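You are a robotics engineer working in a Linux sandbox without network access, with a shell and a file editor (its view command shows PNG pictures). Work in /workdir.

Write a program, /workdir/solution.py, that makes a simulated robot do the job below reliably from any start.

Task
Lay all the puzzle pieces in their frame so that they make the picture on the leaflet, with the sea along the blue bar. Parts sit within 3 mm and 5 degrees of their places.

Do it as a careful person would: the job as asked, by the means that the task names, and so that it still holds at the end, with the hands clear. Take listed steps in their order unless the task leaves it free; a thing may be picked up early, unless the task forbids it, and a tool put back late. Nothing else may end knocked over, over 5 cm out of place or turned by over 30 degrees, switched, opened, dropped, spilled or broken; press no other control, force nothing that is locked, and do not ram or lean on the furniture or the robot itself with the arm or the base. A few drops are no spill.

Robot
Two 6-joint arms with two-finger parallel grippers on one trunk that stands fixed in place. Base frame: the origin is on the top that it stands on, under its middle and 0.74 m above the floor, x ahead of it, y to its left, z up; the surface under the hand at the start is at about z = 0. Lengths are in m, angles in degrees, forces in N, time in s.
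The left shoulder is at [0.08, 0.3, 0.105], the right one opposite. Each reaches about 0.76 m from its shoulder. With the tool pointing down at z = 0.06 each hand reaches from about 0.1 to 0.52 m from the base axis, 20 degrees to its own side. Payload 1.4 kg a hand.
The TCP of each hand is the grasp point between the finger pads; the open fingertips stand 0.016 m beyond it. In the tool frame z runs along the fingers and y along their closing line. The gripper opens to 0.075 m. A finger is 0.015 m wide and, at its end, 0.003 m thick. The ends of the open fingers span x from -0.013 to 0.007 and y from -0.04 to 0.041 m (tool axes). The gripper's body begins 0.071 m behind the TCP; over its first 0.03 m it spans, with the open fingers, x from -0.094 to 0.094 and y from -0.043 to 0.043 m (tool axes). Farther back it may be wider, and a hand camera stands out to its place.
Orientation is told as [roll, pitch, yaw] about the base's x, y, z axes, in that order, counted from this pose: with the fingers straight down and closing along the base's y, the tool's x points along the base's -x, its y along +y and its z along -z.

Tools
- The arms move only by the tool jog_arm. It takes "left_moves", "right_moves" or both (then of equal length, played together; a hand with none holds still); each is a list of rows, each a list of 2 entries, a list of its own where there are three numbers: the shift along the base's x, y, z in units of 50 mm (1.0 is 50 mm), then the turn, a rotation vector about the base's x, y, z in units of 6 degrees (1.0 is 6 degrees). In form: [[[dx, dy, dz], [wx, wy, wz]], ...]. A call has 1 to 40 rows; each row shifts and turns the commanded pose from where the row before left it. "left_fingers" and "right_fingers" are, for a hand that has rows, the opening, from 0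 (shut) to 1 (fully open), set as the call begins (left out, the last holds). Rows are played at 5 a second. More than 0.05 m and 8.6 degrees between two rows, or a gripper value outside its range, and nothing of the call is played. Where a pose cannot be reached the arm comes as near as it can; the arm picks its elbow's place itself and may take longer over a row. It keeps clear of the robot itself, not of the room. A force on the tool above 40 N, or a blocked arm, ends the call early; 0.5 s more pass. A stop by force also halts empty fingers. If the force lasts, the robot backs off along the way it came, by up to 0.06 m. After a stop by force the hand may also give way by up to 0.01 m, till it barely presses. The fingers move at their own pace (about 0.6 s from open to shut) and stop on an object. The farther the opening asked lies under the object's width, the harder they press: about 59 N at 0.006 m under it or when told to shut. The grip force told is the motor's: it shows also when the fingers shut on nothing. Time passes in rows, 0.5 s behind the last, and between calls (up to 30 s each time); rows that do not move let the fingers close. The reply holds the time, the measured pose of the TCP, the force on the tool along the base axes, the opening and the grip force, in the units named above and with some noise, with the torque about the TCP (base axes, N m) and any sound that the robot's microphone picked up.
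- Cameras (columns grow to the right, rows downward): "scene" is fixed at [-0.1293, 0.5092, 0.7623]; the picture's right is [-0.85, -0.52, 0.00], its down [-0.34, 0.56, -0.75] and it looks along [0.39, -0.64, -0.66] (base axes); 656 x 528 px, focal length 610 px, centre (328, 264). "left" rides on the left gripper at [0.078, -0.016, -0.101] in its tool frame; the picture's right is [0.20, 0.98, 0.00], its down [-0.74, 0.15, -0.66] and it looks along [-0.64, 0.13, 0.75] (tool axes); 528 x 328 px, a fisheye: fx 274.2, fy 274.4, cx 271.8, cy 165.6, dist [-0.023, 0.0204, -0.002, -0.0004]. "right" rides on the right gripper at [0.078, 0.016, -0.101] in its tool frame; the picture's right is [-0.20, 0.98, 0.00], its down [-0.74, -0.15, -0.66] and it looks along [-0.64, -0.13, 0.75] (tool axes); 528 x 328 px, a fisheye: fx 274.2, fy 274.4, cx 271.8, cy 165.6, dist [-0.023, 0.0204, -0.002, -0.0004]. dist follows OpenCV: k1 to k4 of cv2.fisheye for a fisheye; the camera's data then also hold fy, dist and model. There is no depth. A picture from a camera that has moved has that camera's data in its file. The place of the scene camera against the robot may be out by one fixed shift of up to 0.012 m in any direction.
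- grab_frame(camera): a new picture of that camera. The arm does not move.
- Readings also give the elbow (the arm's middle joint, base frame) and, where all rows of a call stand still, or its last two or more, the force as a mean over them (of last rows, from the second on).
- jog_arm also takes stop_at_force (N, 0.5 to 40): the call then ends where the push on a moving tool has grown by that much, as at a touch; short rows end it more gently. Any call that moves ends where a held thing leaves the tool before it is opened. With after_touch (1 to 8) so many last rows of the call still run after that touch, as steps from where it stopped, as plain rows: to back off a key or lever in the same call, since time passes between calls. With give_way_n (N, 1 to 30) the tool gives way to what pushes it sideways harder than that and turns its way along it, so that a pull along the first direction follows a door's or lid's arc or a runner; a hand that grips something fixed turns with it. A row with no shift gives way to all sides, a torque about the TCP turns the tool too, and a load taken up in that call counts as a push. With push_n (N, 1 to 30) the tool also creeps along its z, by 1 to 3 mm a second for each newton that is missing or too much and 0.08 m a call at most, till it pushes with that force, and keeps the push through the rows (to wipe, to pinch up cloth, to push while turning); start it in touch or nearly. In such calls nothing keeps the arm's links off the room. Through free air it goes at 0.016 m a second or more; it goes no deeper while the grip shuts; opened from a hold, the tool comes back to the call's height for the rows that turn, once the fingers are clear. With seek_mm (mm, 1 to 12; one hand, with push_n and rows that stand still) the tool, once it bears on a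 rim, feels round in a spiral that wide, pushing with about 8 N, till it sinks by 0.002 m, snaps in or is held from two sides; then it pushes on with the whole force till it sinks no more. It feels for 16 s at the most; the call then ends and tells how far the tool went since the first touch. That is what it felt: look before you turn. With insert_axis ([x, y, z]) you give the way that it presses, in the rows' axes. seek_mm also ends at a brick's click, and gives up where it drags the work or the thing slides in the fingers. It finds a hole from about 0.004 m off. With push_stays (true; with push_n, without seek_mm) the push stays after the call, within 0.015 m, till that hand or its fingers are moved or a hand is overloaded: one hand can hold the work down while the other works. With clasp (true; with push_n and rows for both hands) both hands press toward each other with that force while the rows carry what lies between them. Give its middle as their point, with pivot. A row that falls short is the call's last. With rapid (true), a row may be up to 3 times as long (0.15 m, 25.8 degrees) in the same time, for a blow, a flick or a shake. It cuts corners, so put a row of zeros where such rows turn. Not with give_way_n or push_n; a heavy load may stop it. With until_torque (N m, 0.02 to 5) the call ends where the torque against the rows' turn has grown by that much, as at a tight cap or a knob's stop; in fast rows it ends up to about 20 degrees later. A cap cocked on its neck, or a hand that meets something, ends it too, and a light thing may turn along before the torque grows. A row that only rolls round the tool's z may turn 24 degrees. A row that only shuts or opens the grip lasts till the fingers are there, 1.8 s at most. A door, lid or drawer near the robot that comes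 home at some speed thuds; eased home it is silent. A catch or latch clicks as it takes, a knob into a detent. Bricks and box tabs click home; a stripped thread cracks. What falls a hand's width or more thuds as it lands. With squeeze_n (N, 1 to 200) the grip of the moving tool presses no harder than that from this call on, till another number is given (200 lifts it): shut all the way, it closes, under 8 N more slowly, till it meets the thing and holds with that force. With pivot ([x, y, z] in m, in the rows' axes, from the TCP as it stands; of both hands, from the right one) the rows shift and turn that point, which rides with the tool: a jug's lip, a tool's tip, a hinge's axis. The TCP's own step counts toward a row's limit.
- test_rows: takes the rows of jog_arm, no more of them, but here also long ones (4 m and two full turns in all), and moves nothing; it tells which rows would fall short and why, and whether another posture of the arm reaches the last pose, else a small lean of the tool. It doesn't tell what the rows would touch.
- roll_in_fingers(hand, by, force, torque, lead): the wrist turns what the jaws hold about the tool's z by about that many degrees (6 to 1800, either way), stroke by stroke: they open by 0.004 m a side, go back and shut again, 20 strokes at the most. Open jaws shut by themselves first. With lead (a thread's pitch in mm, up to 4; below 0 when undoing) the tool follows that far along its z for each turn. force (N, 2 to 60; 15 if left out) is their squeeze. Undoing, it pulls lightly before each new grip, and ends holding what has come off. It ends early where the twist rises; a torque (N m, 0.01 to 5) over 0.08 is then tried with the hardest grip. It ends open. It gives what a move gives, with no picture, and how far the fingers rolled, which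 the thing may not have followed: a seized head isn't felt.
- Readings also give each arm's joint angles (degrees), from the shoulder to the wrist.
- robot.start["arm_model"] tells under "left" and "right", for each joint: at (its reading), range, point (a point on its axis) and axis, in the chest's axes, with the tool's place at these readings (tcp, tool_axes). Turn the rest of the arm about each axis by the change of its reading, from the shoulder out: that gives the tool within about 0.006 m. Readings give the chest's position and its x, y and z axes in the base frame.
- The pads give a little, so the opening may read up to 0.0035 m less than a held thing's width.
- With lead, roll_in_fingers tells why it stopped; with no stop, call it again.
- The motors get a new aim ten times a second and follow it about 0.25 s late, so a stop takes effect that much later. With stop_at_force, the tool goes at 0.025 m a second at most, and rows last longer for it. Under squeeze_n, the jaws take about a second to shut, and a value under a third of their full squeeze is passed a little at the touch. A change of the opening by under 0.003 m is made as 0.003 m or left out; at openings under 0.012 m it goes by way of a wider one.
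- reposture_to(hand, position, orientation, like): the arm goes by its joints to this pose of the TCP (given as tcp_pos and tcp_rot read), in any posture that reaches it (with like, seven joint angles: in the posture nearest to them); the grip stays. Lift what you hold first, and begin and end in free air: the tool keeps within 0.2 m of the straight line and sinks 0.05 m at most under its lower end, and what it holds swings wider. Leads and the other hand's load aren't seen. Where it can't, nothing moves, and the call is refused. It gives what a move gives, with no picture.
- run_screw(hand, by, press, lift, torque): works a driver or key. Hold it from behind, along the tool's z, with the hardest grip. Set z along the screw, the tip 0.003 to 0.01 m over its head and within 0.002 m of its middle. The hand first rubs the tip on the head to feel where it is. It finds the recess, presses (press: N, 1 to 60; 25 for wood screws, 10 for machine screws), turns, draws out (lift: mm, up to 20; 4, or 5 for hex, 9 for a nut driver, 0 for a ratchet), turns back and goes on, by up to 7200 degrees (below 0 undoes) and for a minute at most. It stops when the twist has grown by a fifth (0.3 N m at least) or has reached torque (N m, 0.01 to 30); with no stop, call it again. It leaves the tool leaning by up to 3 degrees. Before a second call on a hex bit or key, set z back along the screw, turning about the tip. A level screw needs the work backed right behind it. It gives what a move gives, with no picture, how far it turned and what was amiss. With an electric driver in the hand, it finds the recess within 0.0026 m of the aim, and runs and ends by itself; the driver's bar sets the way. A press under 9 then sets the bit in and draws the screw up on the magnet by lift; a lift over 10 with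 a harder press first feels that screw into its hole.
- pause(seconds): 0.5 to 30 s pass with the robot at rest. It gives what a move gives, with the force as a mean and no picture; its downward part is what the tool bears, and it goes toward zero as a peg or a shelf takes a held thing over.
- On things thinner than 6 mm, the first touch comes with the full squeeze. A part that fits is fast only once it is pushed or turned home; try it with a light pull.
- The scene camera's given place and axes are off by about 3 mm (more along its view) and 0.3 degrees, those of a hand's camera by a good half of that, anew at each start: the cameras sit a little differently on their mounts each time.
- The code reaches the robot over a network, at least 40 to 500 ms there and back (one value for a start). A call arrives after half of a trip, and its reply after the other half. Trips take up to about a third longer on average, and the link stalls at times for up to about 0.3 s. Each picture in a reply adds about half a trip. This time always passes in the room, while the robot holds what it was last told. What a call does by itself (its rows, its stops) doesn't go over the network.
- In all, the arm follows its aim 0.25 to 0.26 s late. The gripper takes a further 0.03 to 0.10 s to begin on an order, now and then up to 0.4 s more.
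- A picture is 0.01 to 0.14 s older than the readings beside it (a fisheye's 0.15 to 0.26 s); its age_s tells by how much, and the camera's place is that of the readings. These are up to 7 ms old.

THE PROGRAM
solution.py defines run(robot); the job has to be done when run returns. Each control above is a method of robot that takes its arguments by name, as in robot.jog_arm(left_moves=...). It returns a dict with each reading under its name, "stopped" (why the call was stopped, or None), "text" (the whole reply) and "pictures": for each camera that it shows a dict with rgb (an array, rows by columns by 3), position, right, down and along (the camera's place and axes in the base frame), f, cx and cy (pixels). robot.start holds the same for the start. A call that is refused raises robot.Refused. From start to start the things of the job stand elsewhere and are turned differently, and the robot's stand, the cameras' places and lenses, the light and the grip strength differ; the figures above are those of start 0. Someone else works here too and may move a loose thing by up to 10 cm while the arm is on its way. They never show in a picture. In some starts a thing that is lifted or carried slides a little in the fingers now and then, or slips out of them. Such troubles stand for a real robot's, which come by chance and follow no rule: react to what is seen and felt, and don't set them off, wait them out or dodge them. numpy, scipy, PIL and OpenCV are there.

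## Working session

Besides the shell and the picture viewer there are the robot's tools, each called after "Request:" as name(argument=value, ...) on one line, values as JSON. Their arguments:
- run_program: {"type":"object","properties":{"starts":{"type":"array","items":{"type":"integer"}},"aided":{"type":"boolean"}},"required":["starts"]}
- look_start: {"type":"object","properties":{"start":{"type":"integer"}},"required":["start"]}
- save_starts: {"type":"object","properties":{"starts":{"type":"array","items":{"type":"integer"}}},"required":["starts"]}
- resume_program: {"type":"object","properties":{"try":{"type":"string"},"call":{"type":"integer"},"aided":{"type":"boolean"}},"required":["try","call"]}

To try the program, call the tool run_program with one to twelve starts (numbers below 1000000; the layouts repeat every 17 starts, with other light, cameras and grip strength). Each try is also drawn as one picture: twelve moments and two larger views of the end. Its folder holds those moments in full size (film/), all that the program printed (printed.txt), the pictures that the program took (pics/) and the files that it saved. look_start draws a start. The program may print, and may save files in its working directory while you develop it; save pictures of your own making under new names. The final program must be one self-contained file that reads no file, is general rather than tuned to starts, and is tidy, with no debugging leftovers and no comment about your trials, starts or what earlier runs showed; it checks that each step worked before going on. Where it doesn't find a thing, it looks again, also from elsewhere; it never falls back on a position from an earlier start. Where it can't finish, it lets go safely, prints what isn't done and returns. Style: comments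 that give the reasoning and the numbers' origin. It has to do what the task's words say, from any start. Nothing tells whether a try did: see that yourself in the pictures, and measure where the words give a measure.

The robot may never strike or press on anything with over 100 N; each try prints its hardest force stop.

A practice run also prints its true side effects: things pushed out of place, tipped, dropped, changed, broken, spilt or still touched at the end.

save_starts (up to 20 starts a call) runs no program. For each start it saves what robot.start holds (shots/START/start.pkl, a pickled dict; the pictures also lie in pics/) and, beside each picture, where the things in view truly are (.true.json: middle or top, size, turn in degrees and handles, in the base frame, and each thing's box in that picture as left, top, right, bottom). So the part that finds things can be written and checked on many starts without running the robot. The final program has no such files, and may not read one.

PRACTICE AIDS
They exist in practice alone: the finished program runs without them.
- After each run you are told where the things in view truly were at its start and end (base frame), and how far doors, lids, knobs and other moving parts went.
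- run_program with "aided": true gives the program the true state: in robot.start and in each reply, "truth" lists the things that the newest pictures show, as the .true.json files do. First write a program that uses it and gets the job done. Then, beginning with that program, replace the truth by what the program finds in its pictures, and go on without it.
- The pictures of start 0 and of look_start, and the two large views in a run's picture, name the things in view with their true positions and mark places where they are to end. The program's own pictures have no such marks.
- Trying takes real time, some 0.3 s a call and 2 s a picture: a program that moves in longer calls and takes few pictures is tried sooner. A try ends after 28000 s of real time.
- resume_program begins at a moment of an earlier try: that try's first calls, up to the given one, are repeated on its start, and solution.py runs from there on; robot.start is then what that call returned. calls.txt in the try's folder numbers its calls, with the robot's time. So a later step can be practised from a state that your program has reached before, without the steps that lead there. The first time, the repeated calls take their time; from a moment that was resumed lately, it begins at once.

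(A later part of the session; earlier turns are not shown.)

```bash
cd /workdir && cat src/d_job.py | head -420
```

```text
# ------------------------------------------------------------------- the job

# The knob is pinched between the middles of the pads' ends, 12 mm up, which keeps
# the fingertips 5 mm off the print. Leaning the hand about its closing line does
# not change the hold on a round knob, and gets it closer in or farther out.
PINCH, PINCH_HEIGHT = np.array((1.5, 0, 9)), 12
LEANS, TURNS = np.array((0, 14, 26, -20)), np.arange(0, 360, 10)
GRIPS = np.array([[pose(PINCH, (0, -lean, 0)) @ pose((0, 0, PINCH_HEIGHT), DOWN)
                   @ flat(0, 0, 0, turn) for turn in TURNS] for lean in LEANS])
OPEN = 38           # 12 mm to spare on each side of a knob, and clear of the next one
HOVER = THICKNESS + 5       # height of a piece's top over the frame's while it is lined up
APPROACH = pose((0, 0, 40))     # from here the fingers come down along the knob
RADII = [norm(rim, axis=1).max() for rim in OUTLINES]
GROUND = table_grid(4)
# From these spots (mirrored for the right arm) a hand's camera sees all that it reaches.
STATIONS = ((270, 90), (140, 0), (110, 150), (400, -10), (430, 140), (270, 280),
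            (440, 340), (430, 540), (300, 560), (180, 620), (80, 480), (230, 440))

Plan = namedtuple("Plan", "arm grip key")


def ease(arm, place):
    """The arm's slack in each of the GRIPS on a piece that lies there; leaning costs a little."""
    slack = np.array([[arm.slack(place @ inv(grip)) for grip in row] for row in GRIPS])
    return np.minimum(slack, 18) * (1 - abs(LEANS[:, None] - 2) / 35)


def hidden_side(grip):
    """The side of a held piece that the fingers hide from the camera, in the piece's axes."""
    return -unit(grip[0, :2])


def rim_height(k, place):
    return moved(place, with_z(OUTLINES[k]))[:, 2].max()


def rim_shift(k, a, b):
    """The farthest that the rim of piece k moves sideways between two poses."""
    rim = with_z(OUTLINES[k]) * (k != SUN)
    return norm((moved(a, rim) - moved(b, rim))[:, :2], axis=1).max()


class Hole:
    """The hole that the frame and the laid pieces, as they lie, leave for piece k."""

    def __init__(self, k, laid):
        points, ways = sampled(OUTLINES[k])
        rim = moved(home(k), with_z(points))
        self.home, self.outward = home(k), ways[:, ::-1] * (1, -1)
        self.edge = with_z(points * (k != SUN), -THICKNESS)     # turning the sun changes no gap
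        self.widths = np.full(len(points), GAP)
        for j in neighbours(k):
            in_j = moved(inv(home(j)), rim)
            # A neighbour still to come can give way a little.
            give = self.outward_part(moved(laid[j], in_j) - rim) if j in laid else 0.3
            facing = depth_in(OUTLINES[j], in_j) > -1.5 * GAP
            self.widths = np.where(facing, GAP + give, self.widths)

        def placed(x):
            return self.home @ flat(x[0], x[1], 0, x[2])

        centre = minimize(lambda x: np.logaddexp.reduce(-5 * self.gaps(placed(x))), (0, 0, 0)).x
        self.room = self.gaps(placed(centre)).min()
        # Errors would add up from piece to piece, so a quarter of the room goes to undoing them.
        self.best = placed(centre - unit(centre) * np.clip(self.room / 4, 0, norm(centre)))

    def outward_part(self, shifts):
        return (shifts[:, :2] * self.outward).sum(1)

    def gaps(self, place):
        """The gaps all round the piece's lower edge, if it is there."""
        shifts = moved(place, self.edge) - moved(self.home, self.edge)
        return self.widths - self.outward_part(shifts)


class Job:
    def __init__(self, robot):
        self.robot, self.table, self.finder = robot, Table(), Finder()
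        self.arms = [Arm(robot, name, self.table.offsets[name]) for name in ("left", "right")]
        self.troubles = (Trouble, robot.Refused, ValueError)
        self.hints = {}             # rough places of things that no hand has looked at
        self.laid = {}              # pieces in the frame, with their poses in its axes
        self.ground = np.zeros(GROUND.shape[:2], bool)      # where it is seen to be flat
        self.origin = None          # where the held piece came from
        self.misfit = None          # the piece that has just failed to go in
        self.bad_sides = {k: [] for k in PIECES}    # the hidden sides when that happened
        self.again = set()          # laid pieces that are to be laid anew
        self.wrong = set()          # laid pieces that failed the last check
        self.ruled_out = set()      # the keys of plans that have failed
        self.frame_score = 1        # how well the frame fitted last time
        self.failures, self.searches, self.layings = Counter(), Counter(), Counter()

    # -- looking

    def glance(self, picture):
        """Take hints from the scene camera, which sees widely but only to within 30 mm."""
        view, best = View(picture, camera_of(picture)), {}
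        for place in self.finder.frames(view)[:1]:
            self.hints[FRAME] = place
        for guesses in self.finder.pieces(view):
            fits = [view.fit(place, {k: np.eye(4)}, (3, 3, 1, 0.3, 0.3, 6), (3, 2))
                    for _, k, place in guesses]
            # A plain disc is easily mistaken, so the sun has to match better.
            score, k, place = max(((score + fit.score - 0.3 * (k == SUN), k, levelled(fit.pose))
                                   for (score, k, _), fit in zip(guesses, fits)),
                                  key=lambda guess: guess[0])
            if score > best.get(k, 1.1):
                best[k], self.hints[k] = score, place

    def where(self, thing):
        return self.table[thing] if thing in self.table else self.hints.get(thing)

    def lose(self, thing):
        self.table.forget(thing)
        self.hints.pop(thing, None)

    def view(self, arm):
        """A picture from the arm's hand. What it holds is measured anew and masked."""
        view, k = arm.view(), arm.held
        if k is not None:
            fit = self.fit_piece(view, k, arm.tool() @ arm.grip, thorough=True)
            debug("  grip", k, difference(inv(arm.tool()) @ fit.pose, arm.grip), (inv(arm.tool()) @ fit.pose)[:3, 3], round(fit.score, 2), round(arm.width, 1)) #D
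            if fit.score < 0.55:
                raise Trouble(f"piece {k} is not seen in the hand")
            arm.grip = inv(arm.tool()) @ fit.pose
            self.cover_piece(view, view.hidden, k, fit.pose)
        return view

    @staticmethod
    def cover_piece(view, mask, k, place):
        body = np.r_[with_z(OUTLINES[k]), with_z(OUTLINES[k], -THICKNESS), KNOB]
        view.cover(mask, moved(place, body), 3)

    @staticmethod
    def fit_piece(view, k, guess, thorough=False):
        """Fit one piece; with thorough, from a ring of other starts too until one fits well."""
        nudges = [np.zeros(6)]
        if thorough:
            steps = np.diag((5, 5, 5, 9, 9, 9))[:3 if k == SUN else 6]
            nudges += [size * step for size in (1, -1, 2, -2) for step in steps]
        # A disc shows nothing of its turn and little of its tilt.
        spread = (5, 5, 4, 1.5, 1.5, 0.01) if k == SUN else (5, 5, 6, 4, 4, 6)
        best = None
        for nudge in nudges:
            for reaches in ((4, 2, 2), (9, 6, 3, 2)):
                fit = view.fit(guess @ pose(nudge[:3], nudge[3:]), {k: np.eye(4)}, spread, reaches)
                if best is None or fit.score > best.score:
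                    best = fit
                if best.score > 0.88:
                    return best
        return best

    def pieces_in(self, view, centre):
        """Every piece that can be told for sure in a hand's picture."""
        fits = {}
        for guesses in self.finder.pieces(view, centre, 230):
            k, fit = max(((k, self.fit_piece(view, k, place)) for score, k, place in guesses
                          if score > guesses[0][0] - 0.2),
                         key=lambda g: g[1].score - 0.1 * (g[0] == SUN))
            # A wrong piece of like shape matches under three quarters of its edges.
            sure = fit.seen[k] > 0.5 and fit.score > (0.88 if k == SUN else 0.76)
            if sure and (k not in fits or fit.score > fits[k].score):
                fits[k] = fit
            elif fit.score > 0.65 and fit.seen[k] > .5: debug("  unsure", k, round(fit.score, 2), round(fit.seen[k], 2), fit.pose[:3, 3]) #D
        return fits

    def look(self, arm, view=None):
        """Note the loose pieces and the flat ground under the arm's camera."""
        view = view or self.view(arm)
        fits = {k: fit for k, fit in self.pieces_in(view, arm.tool()[:2, 3]).items()
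                if k not in self.laid and k != arm.held}
        self.table.update(arm, view, fits)
        debug("  look", " ".join(f"{k}:{f.score:.2f}" for k, f in fits.items()), "off", arm.offsets) #D
        # Ground is flat where it is plain and grey, or where a piece lies flat on it.
        image = cv2.GaussianBlur(view.image, (0, 0), 1.2)
        plain = np.uint8((norm(hue(image), axis=2) < 0.55)
                         & (norm(np.gradient(image[..., 0]), axis=0) < 0.07 * image[..., 0]))
        for k, fit in fits.items():
            if tilt_of(self.table[k]) < 1:
                self.cover_piece(view, plain, k, fit.pose)
        at = view.pixels(np.dstack([GROUND, np.full(self.ground.shape, 4)]))
        fresh = ((read(view.hidden, at, cv2.INTER_NEAREST) == 0)
                 & (norm(GROUND - view.camera[:2, 3], axis=2) < 1.4 * view.camera[2, 3]))
        self.ground[fresh] = read(cv2.medianBlur(plain, 5), at, cv2.INTER_NEAREST)[fresh]
        return fits

    def spot(self, arm, k):
        """Look for piece k about where it is expected, be it aslant or among laid pieces."""
        view, expected = self.view(arm), self.where(k)
        found = self.look(arm, view)
        if k in found:
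            return True
        others = ([fit.pose for fit in found.values()]
                  + [self.table[FRAME] @ place for place in self.laid.values()])

        def merit(fit):
            """Where another piece is known to be, it is that one's like shape that matches."""
            return fit.score * all(norm((fit.pose - other)[:3, 3]) > 10 for other in others)

        guesses = [expected, *self.finder.aslant(view, k, expected[:2, 3])]
        fit = max((self.fit_piece(view, k, guess) for guess in guesses), key=merit)
        fit = self.fit_piece(view, k, fit.pose, thorough=True)
        debug("  spot", k, difference(fit.pose, expected), np.array([fit.score, fit.seen[k], tilt_of(fit.pose), fit.pose[2, 3]])) #D
        # Between its neighbours a dark piece shows little more than half of its edges.
        enough = 0.55 if rim_shift(k, fit.pose, expected) < 6 and k != SUN else 0.74
        if fit.seen[k] < 0.5 or merit(fit) < enough:
            return False
        self.table.update(arm, view, {k: fit})
        return True

    def frame_guesses(self, arm, view):
        if FRAME in self.table:
            yield self.table[FRAME]
        if self.laid:
            for k, fit in self.pieces_in(view, arm.tool()[:2, 3]).items():
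                if k in self.laid and k != SUN:
                    yield levelled(fit.pose) @ inv(self.laid[k])
        if FRAME in self.table:
            yield from (self.table[FRAME] @ flat(x, y, 0, 0) for x, y in box(-8, -8, 8, 8))
        for place in self.finder.frames(view, arm.tool()[:2, 3], 300):
            yield from (place @ flat(x, y, z, 0) for z in (0, 10, -10)
                        for x, y in [(0, 0), *box(-8, -8, 8, 8)])

    def see_frame(self, arm, view):
        """Fit the frame with the pieces in it; gives its pose as that picture has it."""
        places, best = {FRAME: np.eye(4), **self.laid}, None
        # The rims of the trays look like the frame's: a fit that has caught one of
        # them matches up to 80 % of the edges, the right one about 90 %.
        for guess in self.frame_guesses(arm, view):
            fit = view.fit(guess, places, (6, 6, 6, 2, 2, 3), (10, 6, 3))
            fit = view.fit(fit.pose, places, (3, 3, 3, 1, 1, 1), (3, 2), loose=True)
            if fit.seen[FRAME] > 0.12 and (best is None or fit.score > best.score):
                best = fit
            if best and best.score > min(0.84, self.frame_score - 0.02):
                break
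        if best: debug("  frame", best.pose[:3, 3], np.array([yaw_of(best.pose), tilt_of(best.pose), best.seen[FRAME], best.found[FRAME], best.score]), np.sqrt(np.diag(best.covariance))[:3]) #D
        if best is None or best.score < 0.7 or np.trace(best.covariance[:3, :3]) > 1.5 ** 2:
            self.hints[FRAME] = self.where(FRAME)
            self.table.forget(FRAME)
            raise Trouble("the frame is not seen clearly")
        self.laid.update({k: best.places[k] for k in self.laid
                          if best.seen[k] > 0.45 and best.found[k] > 0.7})
        self.table.update(arm, view, {FRAME: best})
        self.frame_score = best.score
        return best.pose

    def use(self, arm):
        for other in self.arms:
            if other is not arm:
                other.park()

    def overlook(self, arm, x, y, wide=False):
        """Bring the camera high over a spot.

        A piece shows best right under the TCP; the middle of all that the camera
        sees lies 60 mm farther on, behind the shut fingertips.
        """
        self.use(arm)
        tools = [arm.upright(x, y, 120, twist) @ pose((back, 0, 0))
                 for back in sorted((0, 25, 60), reverse=wide) for twist in range(-100, 101, 25)]
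        for tool in sorted(tools, key=lambda tool: -min(arm.slack(tool), 4))[:4]:
            if arm.can_visit(tool):
                arm.travel(tool, opening=0 if arm.held is None else None)
                return True
        return False

    def nearest_arm(self, place):
        return self.holder() or min(self.arms, key=lambda arm: arm.reach(place))

    def holder(self):
        return next((arm for arm in self.arms if arm.held is not None), None)

    def tour(self):
        """Look over the table by hand, giving the arm and its picture at each station."""
        for arm in [self.holder()] if self.holder() else self.arms:
            for x, y in STATIONS:
                if self.overlook(arm, x, y * arm.side, wide=True):
                    view = self.view(arm)
                    self.look(arm, view)
                    yield arm, view

    def search(self, thing):
        """Look for a thing: by turns with the scene camera, and by hand all over the table."""
        self.searches[thing] += 1
        if self.searches[thing] % 2:
            self.use(self.holder())
            self.glance(self.robot.grab_frame(camera="scene")["pictures"]["scene"])
            if self.where(thing) is not None:
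                return
        for arm, view in self.tour():
            if thing == FRAME:
                for place in self.finder.frames(view, arm.tool()[:2, 3], 300)[:1]:
                    self.hints[FRAME] = place
            if self.where(thing) is not None:
                return
        raise Trouble("it was not found")

    def seek_way(self, k):
        """With no way to take piece k, look over the table for free ground, and at k anew."""
        self.ruled_out.clear()
        if not any(self.plan(k, False) for _ in self.tour()):
            self.lose(k)
        raise Trouble("there was no way to take it")

    def find_frame(self):
        if self.where(FRAME) is None:
            self.search(FRAME)
        place = self.where(FRAME)
        arm = self.nearest_arm(place)
        try:
            if not self.overlook(arm, *place[:2, 3], wide=True):
                raise Trouble("no view of the frame")
            self.see_frame(arm, self.view(arm))
        except Trouble:
            self.lose(FRAME)
            raise

    # -- planning

    def free_spots(self, k):
        """A few clear places for piece k, as near as can be to where both arms reach."""
        free = self.ground & (GROUND[..., 0] < 450)
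        for j in PIECES:
            if j != k and j not in self.laid and self.where(j) is not None:
                free &= norm(GROUND - self.where(j)[:2, 3], axis=2) > RADII[j]
        room = 4 * cv2.distanceTransform(np.uint8(free), cv2.DIST_L2, 5)
        spots = GROUND[room > RADII[k] + 7]
        for _ in range(3):
            if len(spots):
                spot = spots[norm(spots - (260, 0.15 * self.table[FRAME][1, 3]), axis=1).argmin()]
                spots = spots[norm(spots - spot, axis=1) > 60]
                # Tops lie at 6 on the table and at 12 on a tray; the soft arm takes up the rest.
                yield flat(*spot, 8, 0)

    def layers(self, k):
        """The arms that may lay piece k: only the nearer one, as a far reach steers badly."""
        reaches = [arm.reach(self.table[FRAME] @ home(k)) for arm in self.arms]
        return [arm for arm, reach in zip(self.arms, reaches) if reach < min(reaches) + 30]

    def stops(self, k, direct):
        """Where to take piece k: (place, the ease of going on from there at each of the TURNS)."""
        target = self.table[FRAME] @ home(k)
        if direct:
            return [(target, np.where((TURNS == 0) | (k == SUN), np.inf, -np.inf))]
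        laying = [ease(arm, target) for arm in self.layers(k)]
        if k == SUN:
            laying = np.max(laying, axis=2, keepdims=True)
        stops = []
        for spot in self.free_spots(k):
            taking = [ease(arm, spot) for arm in self.layers(k)]
            stops.append((spot, np.array([np.minimum(np.roll(taking, i, 2), laying).max()
                                          for i in range(len(TURNS))])))
        return stops

    def fingers_free(self, k, tool):
        """Whether the open fingers stay clear of the other pieces' knobs."""
        places = [self.table[FRAME] @ self.laid[j] if j in self.laid else self.table[j]
                  for j in PIECES if j != k and (j in self.laid or j in self.table)]
        tops = [moved(inv(tool) @ place, np.array((0, 0, KNOB_HEIGHT))) for place in places]
        # The box that the fingers' ends fill, widened by a knob's radius.
        return not any((abs(top - (-8, 0, 0)) < (24, 31, 19)).all() for top in tops)

    def plan(self, k, direct):
        """An arm and a grip that take piece k to the frame, or else to a stop on the way."""
        source, stops, options = self.where(k), self.stops(k, direct), []
        # A joint behind the fingers cannot be measured, and a view that failed would fail again.
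        sides = [unit(middle(j) - middle(k)) for j in neighbours(k) if j in self.laid]
        sides = np.reshape(sides + self.bad_sides[k] if direct else [], (-1, 2))
        for arm in self.layers(k) if direct else self.arms:
            onward = np.full(GRIPS.shape[:2], -np.inf)
            for place, merits in stops:
                there = ease(arm, place)
                for i, merit in enumerate(merits):
                    onward = np.maximum(onward, np.minimum(np.roll(there, i, 1), merit))
            # The piece will not sit in the hand just as planned: keep 2 in reserve for that.
            for index, value in np.ndenumerate(np.minimum(ease(arm, source), onward - 2)):
                key = (k, direct, arm.name, index, *source[:2, 3] // 10)
                if value > 0 and key not in self.ruled_out:
                    tool = source @ inv(GRIPS[index])
                    value -= 0.4 * np.sqrt(abs(arm.solve(tool) - arm.aim).max())
                    value -= 8 * (np.maximum(sides @ hidden_side(GRIPS[index]), 0) ** 2).sum()
                    plan = Plan(arm, GRIPS[index], key)
                    options.append((self.fingers_free(k, tool), value, plan))
        for _, _, plan in sorted(options, key=lambda option: option[:2], reverse=True):
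            self.use(plan.arm)
            if any(plan.arm.can_visit(source @ inv(plan.grip), place @ inv(plan.grip))
                   for place in self.destinations(plan.arm, plan.grip, stops)[:1]):
                return plan
            self.ruled_out.add(plan.key)
        return None

    @staticmethod
    def destinations(arm, grip, stops):
        """The stops, each at each turn, that the arm can serve in this grip; the easiest first."""
        options = [(min(arm.slack(place @ flat(0, 0, 0, turn) @ inv(grip)), merit),
                    place @ flat(0, 0, 0, turn))
                   for place, merits in stops for turn, merit in zip(TURNS, merits) if merit > 0]
        return [place for value, place in sorted(options, key=lambda o: -o[0]) if value > 0]

    # -- handling

    def fetch(self, k, plan):
        """Go over piece k, look, plan again with what was seen, and pick it up."""
        for attempt in range(4):
            arm, above = plan.arm, raised(self.where(k) @ APPROACH @ inv(plan.grip))
            there = abs(arm.solve(above) - arm.aim).max() < 15 and apart(above, arm.tool()) < 35
            if attempt and there:
                break
            arm.travel(above, opening=OPEN)
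            if not (self.spot(arm, k) or (self.overlook(arm, *above[:2, 3]) and self.spot(arm, k))):
                self.lose(k)
                raise Trouble("it is not where it was")
            plan = self.plan(k, True) or self.plan(k, False)
            if plan is None:
                return      # there may be a way once other pieces have gone
        self.ruled_out.add(plan.key)
        self.pick(plan.arm, k, plan.grip)

    def pick(self, arm, k, grip):
        debug("PICK", k, arm.name, self.table[k][:3, 3], "q", arm.solve(self.table[k] @ inv(grip)), "lean", round(180 - tilt_of(grip))) #D
```

```bash
cd /workdir && sed -n 420,700p src/d_job.py; cat src/dbg.py dev/same.py
```

```text
        debug("PICK", k, arm.name, self.table[k][:3, 3], "q", arm.solve(self.table[k] @ inv(grip)), "lean", round(180 - tilt_of(grip))) #D
        place = self.table[k]
        arm.go(*arm.way(arm.tool(arm.aim), place @ APPROACH @ inv(grip)),
               place @ inv(grip), opening=OPEN, exact=True)
        for attempt in range(5):
            view, tool = arm.view(), arm.tool()
            fit = self.fit_piece(view, k, self.table[k], thorough=True)
            if fit.score < 0.55:
                raise Trouble("it is not under the hand")
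            held = inv(tool) @ fit.pose
            miss = moved(held, np.array((0, 0, PINCH_HEIGHT))) - PINCH
            self.table.update(arm, view, {k: fit})
            debug("  knob miss", miss, round(fit.score, 2)) #D
            # The pads' ends are 12 mm wide; along the closing line the fingers centre the knob.
            near = (abs(miss) < np.multiply((2.7, 4, 2.2), 1 + 0.1 * attempt)).all()
            # They straddle the sun's small disc, and if low they would squeeze it away.
            if near and (k != SUN or miss[2] > -1.3):
                break
            arm.go(arm.tool() @ (pose(miss) if k == SUN else held @ inv(grip)), exact=True)
        else:
            raise Trouble("the fingers do not get to its knob")
        arm.set_opening(0)
        if not self.knob_in(arm):
            raise Trouble("the fingers did not shut on its knob")
        arm.held, arm.grip = k, pose((0, -miss[1], 0)) @ held
        self.origin = self.table[k]
        self.lose(k)

    @staticmethod
    def knob_in(arm):
        return -4.5 < arm.width - 2 * KNOB_RADIUS < 3       # the pads give by up to 3.5

    def deliver(self, arm):
        """Take the held piece to its hole or, failing that, to a stop on the way."""
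        k = arm.held
        for direct in (False,) if k == self.misfit or arm not in self.layers(k) else (True, False):
            for place in self.destinations(arm, arm.grip, self.stops(k, direct))[:12]:
                if arm.can_visit(place @ inv(arm.grip)):
                    debug("LAY" if direct else "SETDOWN", k, arm.name, place[:3, 3], "q", arm.solve(place @ inv(arm.grip))) #D
                    return self.lay(arm, place) if direct else self.set_down(arm, place)
        self.put_back(arm)
        raise Trouble("there is no place to take it to")

    def set_down(self, arm, place):
        arm.travel(raised(place @ inv(arm.grip)))
        if any(apart(fit.pose, place) < 60 for fit in self.look(arm).values()):
            raise Trouble("the spot for it is taken")
        arm.go(place @ inv(arm.grip))
        self.let_go(arm)
        self.look(arm)

    def put_back(self, arm):
        arm.travel(raised(self.origin @ APPROACH @ inv(arm.grip)))
        arm.go(self.origin @ inv(arm.grip))
        self.let_go(arm)

    def let_go(self, arm):
        if arm.held is not None:
            # One that has fallen may have come to lie on top of others, 30 mm up.
            place = levelled(arm.tool() @ arm.grip)
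            self.hints[arm.held] = at_height(place, min(place[2, 3], 30))
        arm.set_opening(OPEN)
        arm.held = None
        arm.go(raised(arm.tool()))

    def lay(self, arm, place):
        """Line the held piece up just over its hole, lower it in and let go.

        A dither lands within about half a millimetre, by chance, so it is repeated
        until the picture shows a hit. The last bit is left to the shoulder alone.
        """
        k, dips, snags, dodge, grip = arm.held, 0, 0, np.zeros(3), arm.grip
        arm.travel(raised(place @ inv(arm.grip)))
        # The shoulder's arc slants, the more the nearer the hole is. The piece is let
        # go at the depth where it has drifted by half a gap inside the hole.
        slant = arm.slopes(arm.solve(place @ inv(arm.grip)), arm.grip)[:3, 1]
        depth = np.clip(GAP / 2 * abs(slant[2]) / norm(slant[:2]), 1.7, 3)
        for attempt in range(24):
            view = self.view(arm)
            frame = self.see_frame(arm, view)
            frame = arm.tool() @ arm.mount @ inv(view.camera) @ frame @ pose(dodge)
            piece, hole = arm.tool() @ arm.grip, Hole(k, self.laid)
            # It is aimed for most of the way down; in a tight hole, for the very top.
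            level = THICKNESS - depth * np.clip(hole.room - 0.35, 0, 0.8)
            aim = frame @ hole.best @ pose((0, 0, level))
            if k == SUN:
                aim = aim @ flat(0, 0, 0, yaw_of(inv(aim) @ piece))
            if apart(aim, place) > 25 or arm.slack(aim @ inv(arm.grip)) < -2:
                debug("  REPLAN", difference(aim, place), arm.slack(aim @ inv(arm.grip))) #D
                return      # the frame has been moved or the piece has slid: plan again
            in_frame = inv(frame) @ piece
            height, top = in_frame[2, 3], rim_height(k, in_frame)
            if max(height + 1, top + 0.6) < THICKNESS and apart(aim, piece) < 4:
                debug(f"  IN after {attempt} height {height:.1f} top {top:.1f}", difference(inv(frame) @ piece, home(k))) #D
                self.let_go(arm)
                self.layings[k] += 1
                guess = flat(*in_frame[:2, 3], 0, yaw_of(in_frame) * (k != SUN))
                return self.check_laid(arm, k, guess)
            if snags == 3 or (attempt > 3 and hole.room < 0):
                break
            change, per_mm = arm.correction(aim)
            tilt = tilt_of(inv(aim) @ arm.tool(arm.joints + change) @ arm.grip)
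            entering, arriving = (arm.tool(arm.joints + per_mm * (z - height)) @ arm.grip
                                  for z in (THICKNESS, level))
            spare, miss = hole.gaps(inv(frame) @ entering).min(), rim_shift(k, aim, arriving)
            # The demands ease with time, and once the piece is on its way down.
            grace = 0.015 * attempt + 0.4 * bool(dips)
            on_course = spare > 0.3 * hole.room - grace and miss < 0.6 + grace and tilt < 2.5
            debug(f"  try {attempt} height {height:.1f} top {top:.1f} miss {miss:.2f} spare {spare:.2f} room {hole.room:.2f} tilt {tilt:.1f}", difference(inv(frame) @ piece, home(k))) #D
            low, high = height < THICKNESS + 1.5, height > HOVER + 5
            if on_course and dips < 2 and not high:
                dips, grip = dips + 1, grip if dips else arm.grip
                arm.dip(per_mm[1] * (THICKNESS - depth - max(height, top - 0.6)))
                continue
            if dips:
                # It has snagged, and tipped up in the fingers on that side: keep away from there.
                downhill = (in_frame - inv(frame) @ arm.tool() @ grip)[:2, 2]
                dodge[:2] += 0.8 * unit(downhill, soft=np.radians(1))
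                dips, snags = 0, snags + 1
                debug("  BLOCKED", dodge) #D
            if low or high or tilt > 1.5:
                hover = arm.tool(arm.solve(aim @ inv(arm.grip)) + per_mm * (HOVER - level))
                if low:
                    arm.dip(per_mm[1] * (HOVER + 1 - height))
                arm.go(hover, exact=True)
            else:
                # A joint that is nearly right (in mm at the rim) is better left alone.
                effect = abs(change) * (0, 0, 0, 4.4, 3.2, 1)
                arm.trim(change * (effect >= min(np.clip(hole.room / 3, 0.1, 0.25), effect.max())))
        self.misfit = k
        self.bad_sides[k].append(hidden_side(arm.grip))
        raise Trouble("it does not go into its hole")

    def make_room(self):
        """Check the misfit's neighbours; if its hole is tight, lay the one most to blame again."""
        k, self.misfit = self.misfit, None
        around = [j for j in neighbours(k) if j in self.laid]
        if around and self.check(around) and Hole(k, self.laid).room < 0.5:
            self.again.add(max(around, key=lambda j: Hole(k, {**self.laid, j: home(j)}).room))

    def measure_laid(self, view, frame, k, guess):
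        """The pose of piece k in the frame (None: out of sight), and whether it lies right."""
        group = view.fit(frame, {FRAME: np.eye(4), **self.laid, k: guess}, (1, 1, 1, 0.3, 0.3, 0.3),
                         (4, 3, 2), loose=True)
        if group.seen[k] < 0.5:
            return None, False
        place, free = group.places[k], self.fit_piece(view, k, frame @ guess)
        debug("  laid?", k, difference(group.places[k], home(k))[[0, 1, 5]], np.array([free.seen[k], free.score, group.found[k], (inv(frame) @ free.pose)[2, 3], rim_height(k, inv(frame) @ free.pose)])) #D
        # A piece that rests on a neighbour has its rim 6 mm up on that side.
        flush = group.found[k] > 0.55 and rim_height(k, inv(frame) @ free.pose) < 3.5
        # The task allows 3 mm and 5 degrees; a sixth of that is kept for measuring.
        near = apart(place, home(k)) < 2.5 and (k == SUN or abs(yaw_of(place)) < 4.2)
        return place, flush and near

    def check_laid(self, arm, k, guess):
        view = self.view(arm)
        place, right = self.measure_laid(view, self.see_frame(arm, view), k, guess)
        if not right:
            self.look(arm, view)
            raise Trouble("it does not lie right")
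        self.laid[k] = place
        self.wrong.discard(k)
        self.lose(k)
        print(f"piece {k} laid, {apart(place, home(k)):.1f} mm from its place")

    def check(self, pieces):
        """Look laid pieces over. What is seen, but never seen right, is to be laid again."""
        arm, seen, right = self.nearest_arm(self.table[FRAME]), set(), set()
        for aim in sorted(pieces, key=lambda k: norm(home(k)[:2, 3])):      # the middle shows most
            if aim not in right and self.overlook(arm, *(self.table[FRAME] @ home(aim))[:2, 3]):
                view = self.view(arm)
                frame = self.see_frame(arm, view)
                for k in set(pieces) - right:
                    place, is_right = self.measure_laid(view, frame, k, self.laid[k])
                    if place is not None:
                        (right if is_right else seen).add(k)
        self.wrong = (self.wrong | seen) - right
        self.again = {k for k in seen - right if self.layings[k] < 4}
        debug("  CHECK: not right", self.again, "unseen", set(pieces) - right - seen) #D
        return not self.again

    # -- the whole

    def in_the_way(self, k):
        """Whether loose piece k lies in or on the frame, or on top of other things."""
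        place = self.where(k)
        in_frame = inv(self.table[FRAME]) @ place
        over_frame = depth_in(box(*FRAME_OUTER), in_frame[None, :3, 3])[0] > -10
        return over_frame or place[2, 3] > 18 or tilt_of(place) > 8

    def next_move(self):
        """The piece to do next (None: all are given up) and its plan, if there is one.

        After what is in the way, pieces that go straight to the frame come first, as
        that clears ground for the others. The sun comes last, when its hole is ringed.
        """
        todo = [k for k in PIECES if k not in self.laid and self.failures[k] < 9]
        urgent = [k for k in todo if self.where(k) is not None and self.in_the_way(k)]
        todo = sorted([k for k in todo if k != SUN] or todo, key=lambda k: self.failures[k] // 3)
        known = [k for k in todo if self.where(k) is not None]
        for k, direct in ([(k, direct) for k in urgent for direct in (True, False)]
                          + [(k, direct) for direct in (True, False) for k in known]):
            plan = self.plan(k, direct)
            if plan:
                return k, plan
        return next((k for k in todo if k not in known), todo[0] if todo else None), None

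    def work(self):
        for arm in self.arms:
            arm.calibrate_mount(self.robot.start["pictures"][arm.name])
        self.glance(self.robot.start["pictures"]["scene"])
        for _ in range(200):        # about 40 steps do it when nothing goes wrong
            thing = FRAME
            try:
                if FRAME not in self.table:
                    self.find_frame()
                elif self.holder():
                    thing = self.holder().held
                    self.deliver(self.holder())
                elif self.misfit is not None:
                    self.make_room()
                elif self.again:
                    thing = self.again.pop()
                    self.hints[thing] = self.table[FRAME] @ self.laid.pop(thing)
                elif len(self.laid) < len(PIECES):
                    thing, plan = self.next_move()
                    if plan:
                        self.fetch(thing, plan)
                    elif thing is None:
                        return
                    elif self.where(thing) is None:
                        self.search(thing)
                    else:
                        self.seek_way(thing)
                elif self.check(PIECES):
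                    return
            except self.troubles as trouble:
                if not isinstance(trouble, Trouble): debug("EXC", traceback.format_exc()) #D
                print(f"{'frame' if thing == FRAME else f'piece {thing}'}: {trouble}")
                self.failures[thing] += 1
                if self.failures[thing] > 15:
                    return
                self.recover()

    def recover(self):
        """Open and raise each hand that is at work but has no knob in it."""
        for arm in self.arms:
            if not arm.parked and not (arm.held is not None and self.knob_in(arm)):
                with suppress(*self.troubles):
                    self.let_go(arm)

    def finish(self):
        """Put down what is still held and take the hands away, trying each step twice."""
        for arm in self.arms * 2:
            with suppress(*self.troubles):
                if arm.held is not None:
                    self.put_back(arm)
                arm.park()
            self.recover()


def run(robot):
    job = Job(robot)
    job.work()
    job.finish()
    missing = [k for k in PIECES if k not in job.laid or k in job.wrong]
    print(f"not done: pieces {missing} are not in place" if missing else "the puzzle is laid")


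# ---- development only
import pickle, time, traceback, builtins
np.set_printoptions(precision=2, suppress=True, linewidth=200)
REC = JOB = None
DROP = 0
LOG = None
def debug(*a):
    builtins.print(f"[{REC.n} {REC.clock:.0f}]" if REC else "", *a, file=LOG, flush=True)
def print(*a):
    builtins.print(*a, file=LOG, flush=True)
    if LOG and ' laid, ' not in str(a[0]): builtins.print(*a)
_init = Job.__init__
def _init2(s, r):
    global JOB
    _init(s, r); JOB = s
Job.__init__ = _init2
class Rec:
    def __init__(s, robot):
        s.r = robot; s.start = robot.start; s.Refused = robot.Refused; s.n = 0; s.clock = 0; s.drops = 0
        s.rng = np.random.default_rng(int(robot.start['pictures']['scene']['rgb'].sum()))
        s.f = open('log.pkl', 'wb'); pickle.dump(('start', {}, robot.start), s.f)
    def __getattr__(s, n):
        fn = getattr(s.r, n)
        def call(**k):
            o = fn(**k); pickle.dump((n, k, o), s.f); s.f.flush(); s.n += 1; s.clock = o.get('clock', s.clock)
            return o
        def g(**k):
            a = JOB and JOB.holder()
            rows = a and n == 'jog_arm' and k.get(a.name + '_moves')
            if rows and s.drops < 9 and a.name + '_fingers' not in k and norm(np.sum(rows, 0)[0, :2]) > 1.2 and s.rng.random() < DROP:
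                i = int(s.rng.integers(3, max(len(rows), 4))); s.drops += 1; z = [[[0, 0, 0], [0, 0, 0]]]
                call(**{a.name + '_moves': rows[:i]})
                call(**{a.name + '_moves': (rows[i:i + 1] + z * 2), a.name + '_fingers': 0.22})
                o = dict(call(**{a.name + '_moves': z * 2, a.name + '_fingers': 0})); o['stopped'] = 'TEST DROP'
                return o
            return call(**k)
        return g
_run = run
def run(robot):
    global REC, LOG
    LOG = open('debug.txt', 'w')
    REC = Rec(robot); t0 = time.time()
    try: _run(REC)
    except Exception: print(traceback.format_exc())
    print('real', round(time.time() - t0), 'cpu', round(time.process_time()), 'calls', REC.n, 'clock', REC.clock)
# replay a recorded run through the current solution.py; report the largest difference in the calls
import sys, pickle, os
os.environ['OMP_NUM_THREADS']='1'
import numpy as np, io, contextlib
d=sys.argv[1]
def it(d):
    with open(d+'/log.pkl','rb') as f:
        while True:
            try: yield pickle.load(f)
            except EOFError: return
class R:
    class Refused(Exception): pass
    def __init__(s): s.g=it(d); s.start=next(s.g)[2]; s.n=0; s.worst=0
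    def __getattr__(s,n):
        def f(**k):
            m,kk,o=next(s.g); s.n+=1
            assert m==n and k.keys()==kk.keys(),(s.n,m,n)
            for a in k:
                if not isinstance(k[a],str):
                    assert np.shape(k[a])==np.shape(kk[a]),(s.n,a)
                    s.worst=max(s.worst,abs(np.array(k[a])-kk[a]).max())
            return o
        return f
G={'__name__':'sol'}; exec(open('/workdir/solution.py').read(),G); r=R(); o=io.StringIO()
try:
    with contextlib.redirect_stdout(o): G['run'](r)
except (AssertionError,StopIteration) as e: print('diverged',e)
print(d,r.n,r.worst,o.getvalue().split('\n')[-2:])
```

```bash
cd /workdir && cat src/c_arm.py
```

```text
# ------------------------------------------------------------------ the arms
# Link lengths and joint ranges are those of the robot's arm model. The six joints
# are counted here as swing, shoulder, elbow, wrist pitch, wrist roll and twist,
# all zero with the upper arm upright, the forearm level and the fingers down.

DOWN = np.diag((-1.0, 1, -1))
UPPER_ARM, FOREARM, WRIST_DROP, WRIST_TO_TCP = 264, (245, 0, 60), 74, (44, 0, 166.3)
# The ranges, less 4 degrees for the dither; the elbow stops short of the upper arm.
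JOINT_LOW = np.array((-140, -84, -84, -174, -84, -114))
JOINT_HIGH = np.array((140, 114, 66, -6, 84, 114))
# How far a command has to lead each joint before its friction lets go (measured).
STICTION = np.array((0.55, 1.2, 1.2, 1.4, 1.15, 1.2))
SHOULDER = np.array((0, 1, 0, 0, 0, 0))
# The axes of the trunk and of the arms' feet, and how near to them the robot lets
# the camera, the TCP, the gripper's back and the wrist come (found with test_rows).
POSTS = np.array([(0, 0), (60, 300), (60, -300)])
HAND_POINTS = np.array([(78, 0, -101), (0, 0, 0), (-60, 0, -80), (-44, 0, -166)])
HAND_ROOM = np.array([(70, 84, 84), (70, 95, 95), (90, 120, 120), (104, 120, 120)])
# A finger's outline as the hand's camera sees it, in tool axes from the pad.
FINGER = np.array([(-47.5, 2.2, -31), (-3.4, -1.2, 11.8), (8.7, -1, 12.8), (7.6, 2.5, 15.7),
                   (9.6, 6.4, -13.8), (1.1, 29.8, -49.1), (2.6, 27.1, -62.3)])
# At this height of the TCP a held piece passes 16 mm over the tallest knobs.
TRAVEL_Z = 75
WIDEST = 75         # the gripper's full opening


def raised(tool):
    return at_height(tool, max(tool[2, 3], TRAVEL_Z))


class Trouble(Exception):
    """A step did not work out; the job looks again and plans anew."""


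class Arm:
    """One arm. Joint angles are in terms of its readings; offsets make them true."""

    def __init__(self, robot, name, offsets):
        self.robot, self.name, self.offsets = robot, name, offsets
        self.side = 1 if name == "left" else -1
        self.foot = np.array((60, 300 * self.side, 105))
        self.take_readings(robot.start)
        self.aim = self.joints              # where the joints were last meant to go
        self.command = self.joints          # what they were told, to get there
        self.bias = np.zeros(6)             # command less outcome after a dither
        self.mount = inv(self.forward(self.joints)) @ camera_of(robot.start["pictures"][name])
        self.held = self.grip = None        # the piece in the hand and its pose in tool axes
        self.parked = False

    def take_readings(self, reply):
        tool = pose(np.multiply(reply[self.name + "_tcp_pos"], 1000),
                    euler("xyz", reply[self.name + "_tcp_rot"]) @ DOWN)
        # The pose is given more finely than the joint angles, so these are taken from it.
        self.joints = self.solve(tool) + self.offsets
        self.posture = reply[self.name + "_joint angles"]
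        self.width = 1000 * reply[self.name + "_gripper_width"]

    def forward(self, q):
        swing, shoulder, forearm, pitch = np.radians((q[0], *np.cumsum(q[1:4])))
        links = np.array([(0, UPPER_ARM), FOREARM[::2], (0, -WRIST_DROP)]) @ (1, 1j)
        wrist = 20 + links @ np.exp(-1j * np.array((shoulder, forearm, pitch)))
        axes = euler("z", q[0]) @ euler("YXZ", (np.degrees(pitch), q[4], q[5])) @ DOWN
        place = (wrist.real * np.cos(swing), wrist.real * np.sin(swing), wrist.imag)
        return pose(self.foot + place + axes @ WRIST_TO_TCP, axes)

    def tool(self, joints=None):
        return self.forward((self.joints if joints is None else joints) + self.offsets)

    def reach(self, place):
        return apart(place, pose(self.foot))

    def stiction(self, q):
        """The shoulder's friction grows with its load: it doubles from 230 to 560 mm of reach."""
        return STICTION * (1 + SHOULDER * (self.reach(self.forward(q)) - 230) / 330)

    def slopes(self, joints, in_tool):
        """How a pose that rides with the tool moves per degree of each joint (one column each)."""
        return np.transpose([difference(self.tool(joints + 0.01 * step) @ in_tool,
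                                        self.tool(joints) @ in_tool) for step in np.eye(6)]) / 0.01

    def solve(self, tool):
        """The joint readings that put the tool there (NaN where the arm is too short)."""
        x, y, z = tool[:3, 3] - tool[:3, :3] @ WRIST_TO_TCP - self.foot
        swing = np.degrees(np.arctan2(y, x))
        wrist = flat(0, 0, 0, -swing)[:3, :3] @ tool[:3, :3] @ DOWN
        pitch, roll, twist = np.degrees(np.arctan2((wrist[0, 2], -wrist[1, 2], wrist[1, 0]),
                                                   (wrist[2, 2], norm(wrist[1, :2]), wrist[1, 1])))
        out = np.hypot(x, y) - 20 + WRIST_DROP * np.sin(np.radians(pitch))
        up = z + WRIST_DROP * np.cos(np.radians(pitch))
        span, forearm = np.hypot(out, up), norm(FOREARM)
        if not 50 < span < UPPER_ARM + forearm - 2:
            return np.full(6, np.nan)
        shoulder = np.arctan2(out, up) - np.arccos(
            (UPPER_ARM ** 2 + span ** 2 - forearm ** 2) / (2 * UPPER_ARM * span))
        slope = np.arctan2(out - UPPER_ARM * np.sin(shoulder), up - UPPER_ARM * np.cos(shoulder))
        shoulder, slope = np.degrees((shoulder, slope - np.arctan2(*FOREARM[::2])))
        return (swing, shoulder, slope - shoulder, pitch - slope, roll, twist) - self.offsets

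    def slack(self, tool):
        """The least room, in degrees or mm, that a pose leaves to any limit (below 0: none)."""
        q, lifted = self.solve(tool), self.solve(raised(tool))
        if np.isnan(q[0] + lifted[0]):
            return -np.inf
        room = norm(moved(tool, HAND_POINTS)[:, None, :2] - POSTS, axis=2) - HAND_ROOM
        # An arm that reaches past the trunk has to pass it with its forearm too.
        ahead, aside, _ = -self.foot @ flat(0, 0, 0, q[0])[:3, :3]
        beyond = ahead - np.clip(ahead, 0, self.reach(tool) - 60)
        room = np.append(room, np.hypot(aside, beyond) - 118)
        # The elbow is straight at -76; beyond -52 it answers too little to be steered.
        return min(*(q - JOINT_LOW), *(JOINT_HIGH - q), q[2] + 52, lifted[2] + 60, room.min())

    def rows(self, commands):
        poses = [self.forward(q) for q in (self.command, *commands)]
        return [(difference(b, a).reshape(2, 3) / [[50], [6]]).tolist()
                for a, b in zip(poses, poses[1:])]

    def anchor(self):
        """State the commanded pose outright. Rows are relative, and their sum creeps."""
        tool = self.forward(self.command)
        angles = Rotation.from_matrix(tool[:3, :3] @ DOWN).as_euler("xyz", degrees=True)
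        with suppress(self.robot.Refused):      # then the next one will do
            self.take_readings(self.robot.reposture_to(
                hand=self.name, position=(tool[:3, 3] / 1000).tolist(),
                orientation=angles.tolist(), like=self.posture))
            return #D
        debug("ANCHOR REFUSED") #D

    def play(self, commands, opening=None):
        """Send joint commands as rows within the rows' limits. Tells whether all were played."""
        steps = [self.command]
        for q in commands:
            step = difference(self.forward(q), self.forward(steps[-1]))
            shift, turn = norm(step[:3]), norm(step[3:])
            steps += list(np.linspace(steps[-1], q, 2 + int(max(shift / 47, turn / 8.2)))[1:])
        fingers = {} if opening is None else {self.name + "_fingers": opening / WIDEST}
        self.parked = False
        for i in range(1, len(steps), 40):
            chunk = steps[i:i + 40]
            reply = self.robot.jog_arm(**{self.name + "_moves": self.rows(chunk)}, **fingers)
            self.take_readings(reply)
            self.command = chunk[-1]
            if reply["stopped"] or "out of reach" in reply["text"]:
                debug("STOP", reply["stopped"], [l for l in reply["text"].split("\n") if "reach" in l or "sound" in l], self.tool()[:3, 3], reply[self.name + "_ft_force"]) #D
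                self.command = self.aim = self.joints
                self.anchor()
                # Ending a little short does no harm: the next picture tells where the hand is.
                if reply["stopped"] or norm((self.tool() - self.tool(steps[-1]))[:3, 3]) > 20:
                    raise Trouble(f"the {self.name} arm {reply['stopped'] or 'fell short'}")
                return False
        return True

    def line(self, start, end):
        """Joint angles that take the TCP straight from one posture to the other.

        The wrist's angles are blended rather than the tool's, so the twist never
        tries the short way round through its stop. Near the arm's foot the line bends
        round it.
        """
        a, b = self.tool(start)[:3, 3], self.tool(end)[:3, 3]
        change = end - start
        yaw = change[0] + change[5]
        count = 2 + int(max(norm(b - a) / 35, abs(yaw) / 7, abs(change).max() / 9))
        path = []
        for t in np.arange(1, count) / count:
            q, place = start + t * change, a + t * (b - a)
            radius = min(250, (1 - t) * self.reach(pose(a)) + t * self.reach(pose(b)))
            place[:2] += (place - self.foot)[:2] * max(radius / self.reach(pose(place)) - 1, 0)
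            for _ in range(5):
                point = self.solve(pose(place, self.tool(q)[:3, :3]))
                if np.isnan(point[0]):
                    point = start + t * change
                    break
                q[0] = point[0]
            path.append(point)
        return path + [end]

    def route(self, last, tools):
        """Commands through the given poses, each joint led by its stiction while it moves."""
        commands, lead = [], np.zeros(6)
        for tool in tools:
            end = self.solve(tool)
            if np.isnan(end[0]):
                raise Trouble(f"the {self.name} arm does not reach")
            if abs(end - last).max() < 0.01:
                continue
            for q in self.line(last, end) + [end]:
                lead, last = np.clip(lead + 2 * (q - last), -1, 1), q
                command = q + lead * self.stiction(q) + self.bias
                commands.append(np.clip(command, JOINT_LOW - 3, JOINT_HIGH + 3))
        return commands

    def dither(self, centre, which=1):
        """A dying shake that leaves the joints in the middle of their friction bands.

        Shoulder and elbow swing against each other, so the hand keeps its height.
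        """
        sizes = self.stiction(centre) + np.outer(np.linspace(0.4, -0.4, 8), STICTION)
        swings = sizes * which * np.outer((-1) ** np.arange(8), (1, 1, -1, 1, 1, 1))
        return [*(centre + np.repeat(swings, 2, axis=0)), centre]

    def go(self, *tools, opening=None, exact=False):
        commands = self.route(self.aim, tools) or [self.command]
        aim = self.solve(tools[-1])
        if self.play(commands + (self.dither(aim + self.bias) if exact else []), opening):
            self.aim = aim
            self.bias += 0.25 * exact * np.clip(aim - self.joints, -1, 1)
        debug("  go", self.name[0], tools[-1][:3, 3], "err", difference(self.tool(), tools[-1]), "dq", self.joints - aim, "X" * exact) #D

    def way(self, start, end):
        """Poses that lead up from start, around the robot's own posts and over to end."""
        steps = [raised(start)]
        if apart(start, end) > 60 or abs(self.solve(start) - self.solve(end))[5] > 25:
            # From x = 250 on the hand can twist freely in front of the posts.
            steps += [self.upright(250, *tool[1:3, 3], self.solve(tool)[5])
                      for tool in (steps[0], end) if tool[0, 3] < 235]
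        return [step for step in steps if self.slack(step) > -np.inf] + [end]

    def travel(self, tool, opening=None):
        self.anchor()
        self.go(*self.way(self.tool(self.aim), tool), opening=opening)

    def can_visit(self, *tools):
        """Ask the robot whether it can travel to each pose in turn and dither there."""
        if min(map(self.slack, tools)) < 0:
            return False
        commands, last, share = [], self.aim, 40 // len(tools) - 4
        for tool in tools:
            route = self.route(last, self.way(self.tool(last), raised(tool)))
            commands += route[::-1 - len(route) // share][::-1]
            commands += self.route(self.solve(raised(tool)), [tool])[-1:]
            last = self.solve(tool)
            commands += self.dither(last)[1:3] + [last]
        try:
            reply = self.robot.test_rows(**{self.name + "_moves": self.rows(commands)})
        except self.robot.Refused:
            debug("  test refused", traceback.format_exc()[-150:]) #D
            return False
        if "fall short" in reply["text"]: debug("  test", [self.solve(t) for t in tools], len(commands), reply["text"][:170]) #D
        return "fall short" not in reply["text"]

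    def upright(self, x, y, z, twist):
        """The pose at that place with the fingers down and the wrist so twisted."""
        dx, dy = (x, y) - self.foot[:2]
        aside = np.clip(WRIST_TO_TCP[0] * np.sin(np.radians(twist)) / np.hypot(dx, dy), -1, 1)
        yaw = np.degrees(np.arctan2(dy, dx) + np.arcsin(aside)) + twist
        return flat(x, y, z, yaw) @ pose(turn=DOWN)

    def correction(self, aim):
        """The joint turns that bring the held piece to aim, and those that lift it by 1 mm.

        Shoulder, wrist pitch, roll and twist together give x, y, z and yaw.
        """
        slopes, miss = self.slopes(self.joints, self.grip), difference(aim, self.tool() @ self.grip)
        joints, parts, change = [1, 3, 4, 5], [0, 1, 2, 5], np.zeros(6)
        change[joints] = np.linalg.solve(slopes[np.ix_(parts, joints)], miss[parts])
        return change, SHOULDER / slopes[2, 1]

    def trim(self, change):
        """Turn some joints by a little. Friction keeps the others just where they are."""
        which = change != 0
        aim = self.joints + change
        if self.play(self.dither(aim + self.bias, which)):
            self.aim = aim
            self.bias += 0.25 * which * np.clip(aim - self.joints, -1, 1)
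        debug("  trim", change, "dq", self.joints - aim) #D

    def dip(self, angle):
        """Lower (or raise) the hand by the shoulder alone, on an arc that is known exactly."""
        aim, way = self.joints + angle * SHOULDER, np.sign(angle)
        # If it already stands against more than the usual lead, it takes nearly that much.
        lead = max(self.stiction(aim)[1], way * (self.command - self.bias - self.joints)[1] - 0.2)
        self.play(list(np.linspace(self.joints, aim, 6) + self.bias + way * lead * SHOULDER))
        debug("  dip", round(angle, 2), "dq", self.joints - aim, "lead", round(lead, 2)) #D
        self.aim = self.joints

    def set_opening(self, opening):
        self.play([self.command] * 5, opening)

    def park(self):
        """Fold away to the arm's own side, high over the table."""
        if not self.parked:
            self.travel(self.upright(200, 520 * self.side, 120, 0))
            self.parked = True

    def fingers(self):
        one = FINGER + (0, self.width / 2, 0)
        return one, one * (1, -1, 1)

    def view(self):
        picture = self.robot.grab_frame(camera=self.name)["pictures"][self.name]
        view = View(picture, self.tool() @ self.mount)
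        view.hidden[255:] = 1       # the gripper's body
        for finger in self.fingers():
            for corners in (finger[:5], finger[[0, 4, 5, 6]]):
                view.cover(view.hidden, moved(self.tool(), corners), 5)
        return view

    def calibrate_mount(self, picture):
        """The camera sits up to 3 mm off on its mount; the dark fingers show by how much."""
        one, other = self.fingers()
        points, ways = np.hstack([sampled(line, 2, closed=False) for line in (one[::-1], other)])
        model = Edges(points, ways, np.full(points.shape, -60), np.zeros(len(points), bool))
        view = View(picture, self.mount)
        fit = view.fit(np.eye(4), {"hand": np.eye(4)}, (1.6,) * 3 + (0.17,) * 3, (12, 8, 4, 2),
                       models={"hand": model})
        debug("mount", self.name, difference(fit.pose, np.eye(4)), fit.found) #D
        if fit.found["hand"] > 0.3:
            self.mount = inv(fit.pose) @ self.mount


class Table:
    """Where the things lie, and the errors of the joint readings, in one Kalman filter.

    Things lie flat and mostly stay put, so whatever else the pictures seem to say
    comes from the readings. The state holds six offsets for each arm, six angles of
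    play that are new in each picture, and x, y, z and yaw of each thing.
    """

    PLAY = np.array((0.25, 0.15, 0.15, 0.3, 0.3, 0.3))

    def __init__(self):
        self.state = np.zeros(18 + 4 * (FRAME + 1))
        self.covariance = np.eye(len(self.state)) * 2.0 ** 2
        self.offsets = {"left": self.state[:6], "right": self.state[6:12]}
        self.leans = {}     # for each thing whose place is known: its tilt, in its own axes

    def __contains__(self, thing):
        return thing in self.leans

    def __getitem__(self, thing):
        return flat(*self.state[self.slot(thing)]) @ self.leans[thing]

    @staticmethod
    def slot(thing):
        return slice(18 + 4 * thing, 22 + 4 * thing)

    def restart(self, slot, values, spread):
        self.state[slot] = values
        self.covariance[slot] = self.covariance[:, slot] = 0
        self.covariance[slot, slot] = np.diag(np.square(spread))

    def put(self, thing, place):
        self.restart(self.slot(thing), (*place[:3, 3], yaw_of(place)), (100, 100, 30, 30))
        if thing == FRAME:
            height = self.slot(thing).start + 2
            self.restart(slice(height, height + 1), FRAME_TOP, [0.2])
        self.leans[thing] = np.eye(4)

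    def forget(self, thing):
        self.leans.pop(thing, None)

    def update(self, arm, view, fits):
        """Take in the things fitted in one picture of that arm's camera."""
        play = slice(12, 18)
        self.restart(play, 0, self.PLAY)
        for thing in sorted(fits, key=lambda k: np.trace(fits[k].covariance[:5, :5])):
            fit = fits[thing]
            in_tool = arm.mount @ inv(view.camera) @ fit.pose
            joints = arm.joints + self.state[play]
            place = arm.tool(joints) @ in_tool
            slopes = np.zeros((6, len(self.state)))
            slopes[:, play] = arm.slopes(joints, in_tool)
            slopes[:, slice(0, 6) if arm.name == "left" else slice(6, 12)] = slopes[:, play]
            slopes[[0, 1, 2, 5], self.slot(thing)] = -np.eye(4)
            noise = 4 * fit.covariance + np.diag(
                np.square((0.7, 0.7, 0.7, 0.25, 0.25, 1e3 if thing == SUN else 0.3)))

            def surprise(rows):
                miss = difference(place, levelled(self[thing]))[rows]
                spread = (slopes @ self.covariance @ slopes.T + noise)[np.ix_(rows, rows)]
                return np.sqrt(miss @ inv(spread) @ miss)

            if thing not in self or surprise([0, 1, 2, 5]) > 5:
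                if thing in self: debug("  MOVED", thing, difference(place, self[thing])) #D
                self.put(thing, place)
            self.leans[thing] = np.eye(4)
            if surprise([3, 4]) > 4:
                debug("  TILTED", thing, difference(place, self[thing])) #D
                self.leans[thing] = inv(levelled(place)) @ place
                noise[[3, 4], [3, 4]] = 1e6
            gain = self.covariance @ slopes.T @ inv(slopes @ self.covariance @ slopes.T + noise)
            self.state -= gain @ difference(place, self[thing])
            self.covariance -= gain @ slopes @ self.covariance
            self.covariance = (self.covariance + self.covariance.T) / 2
```

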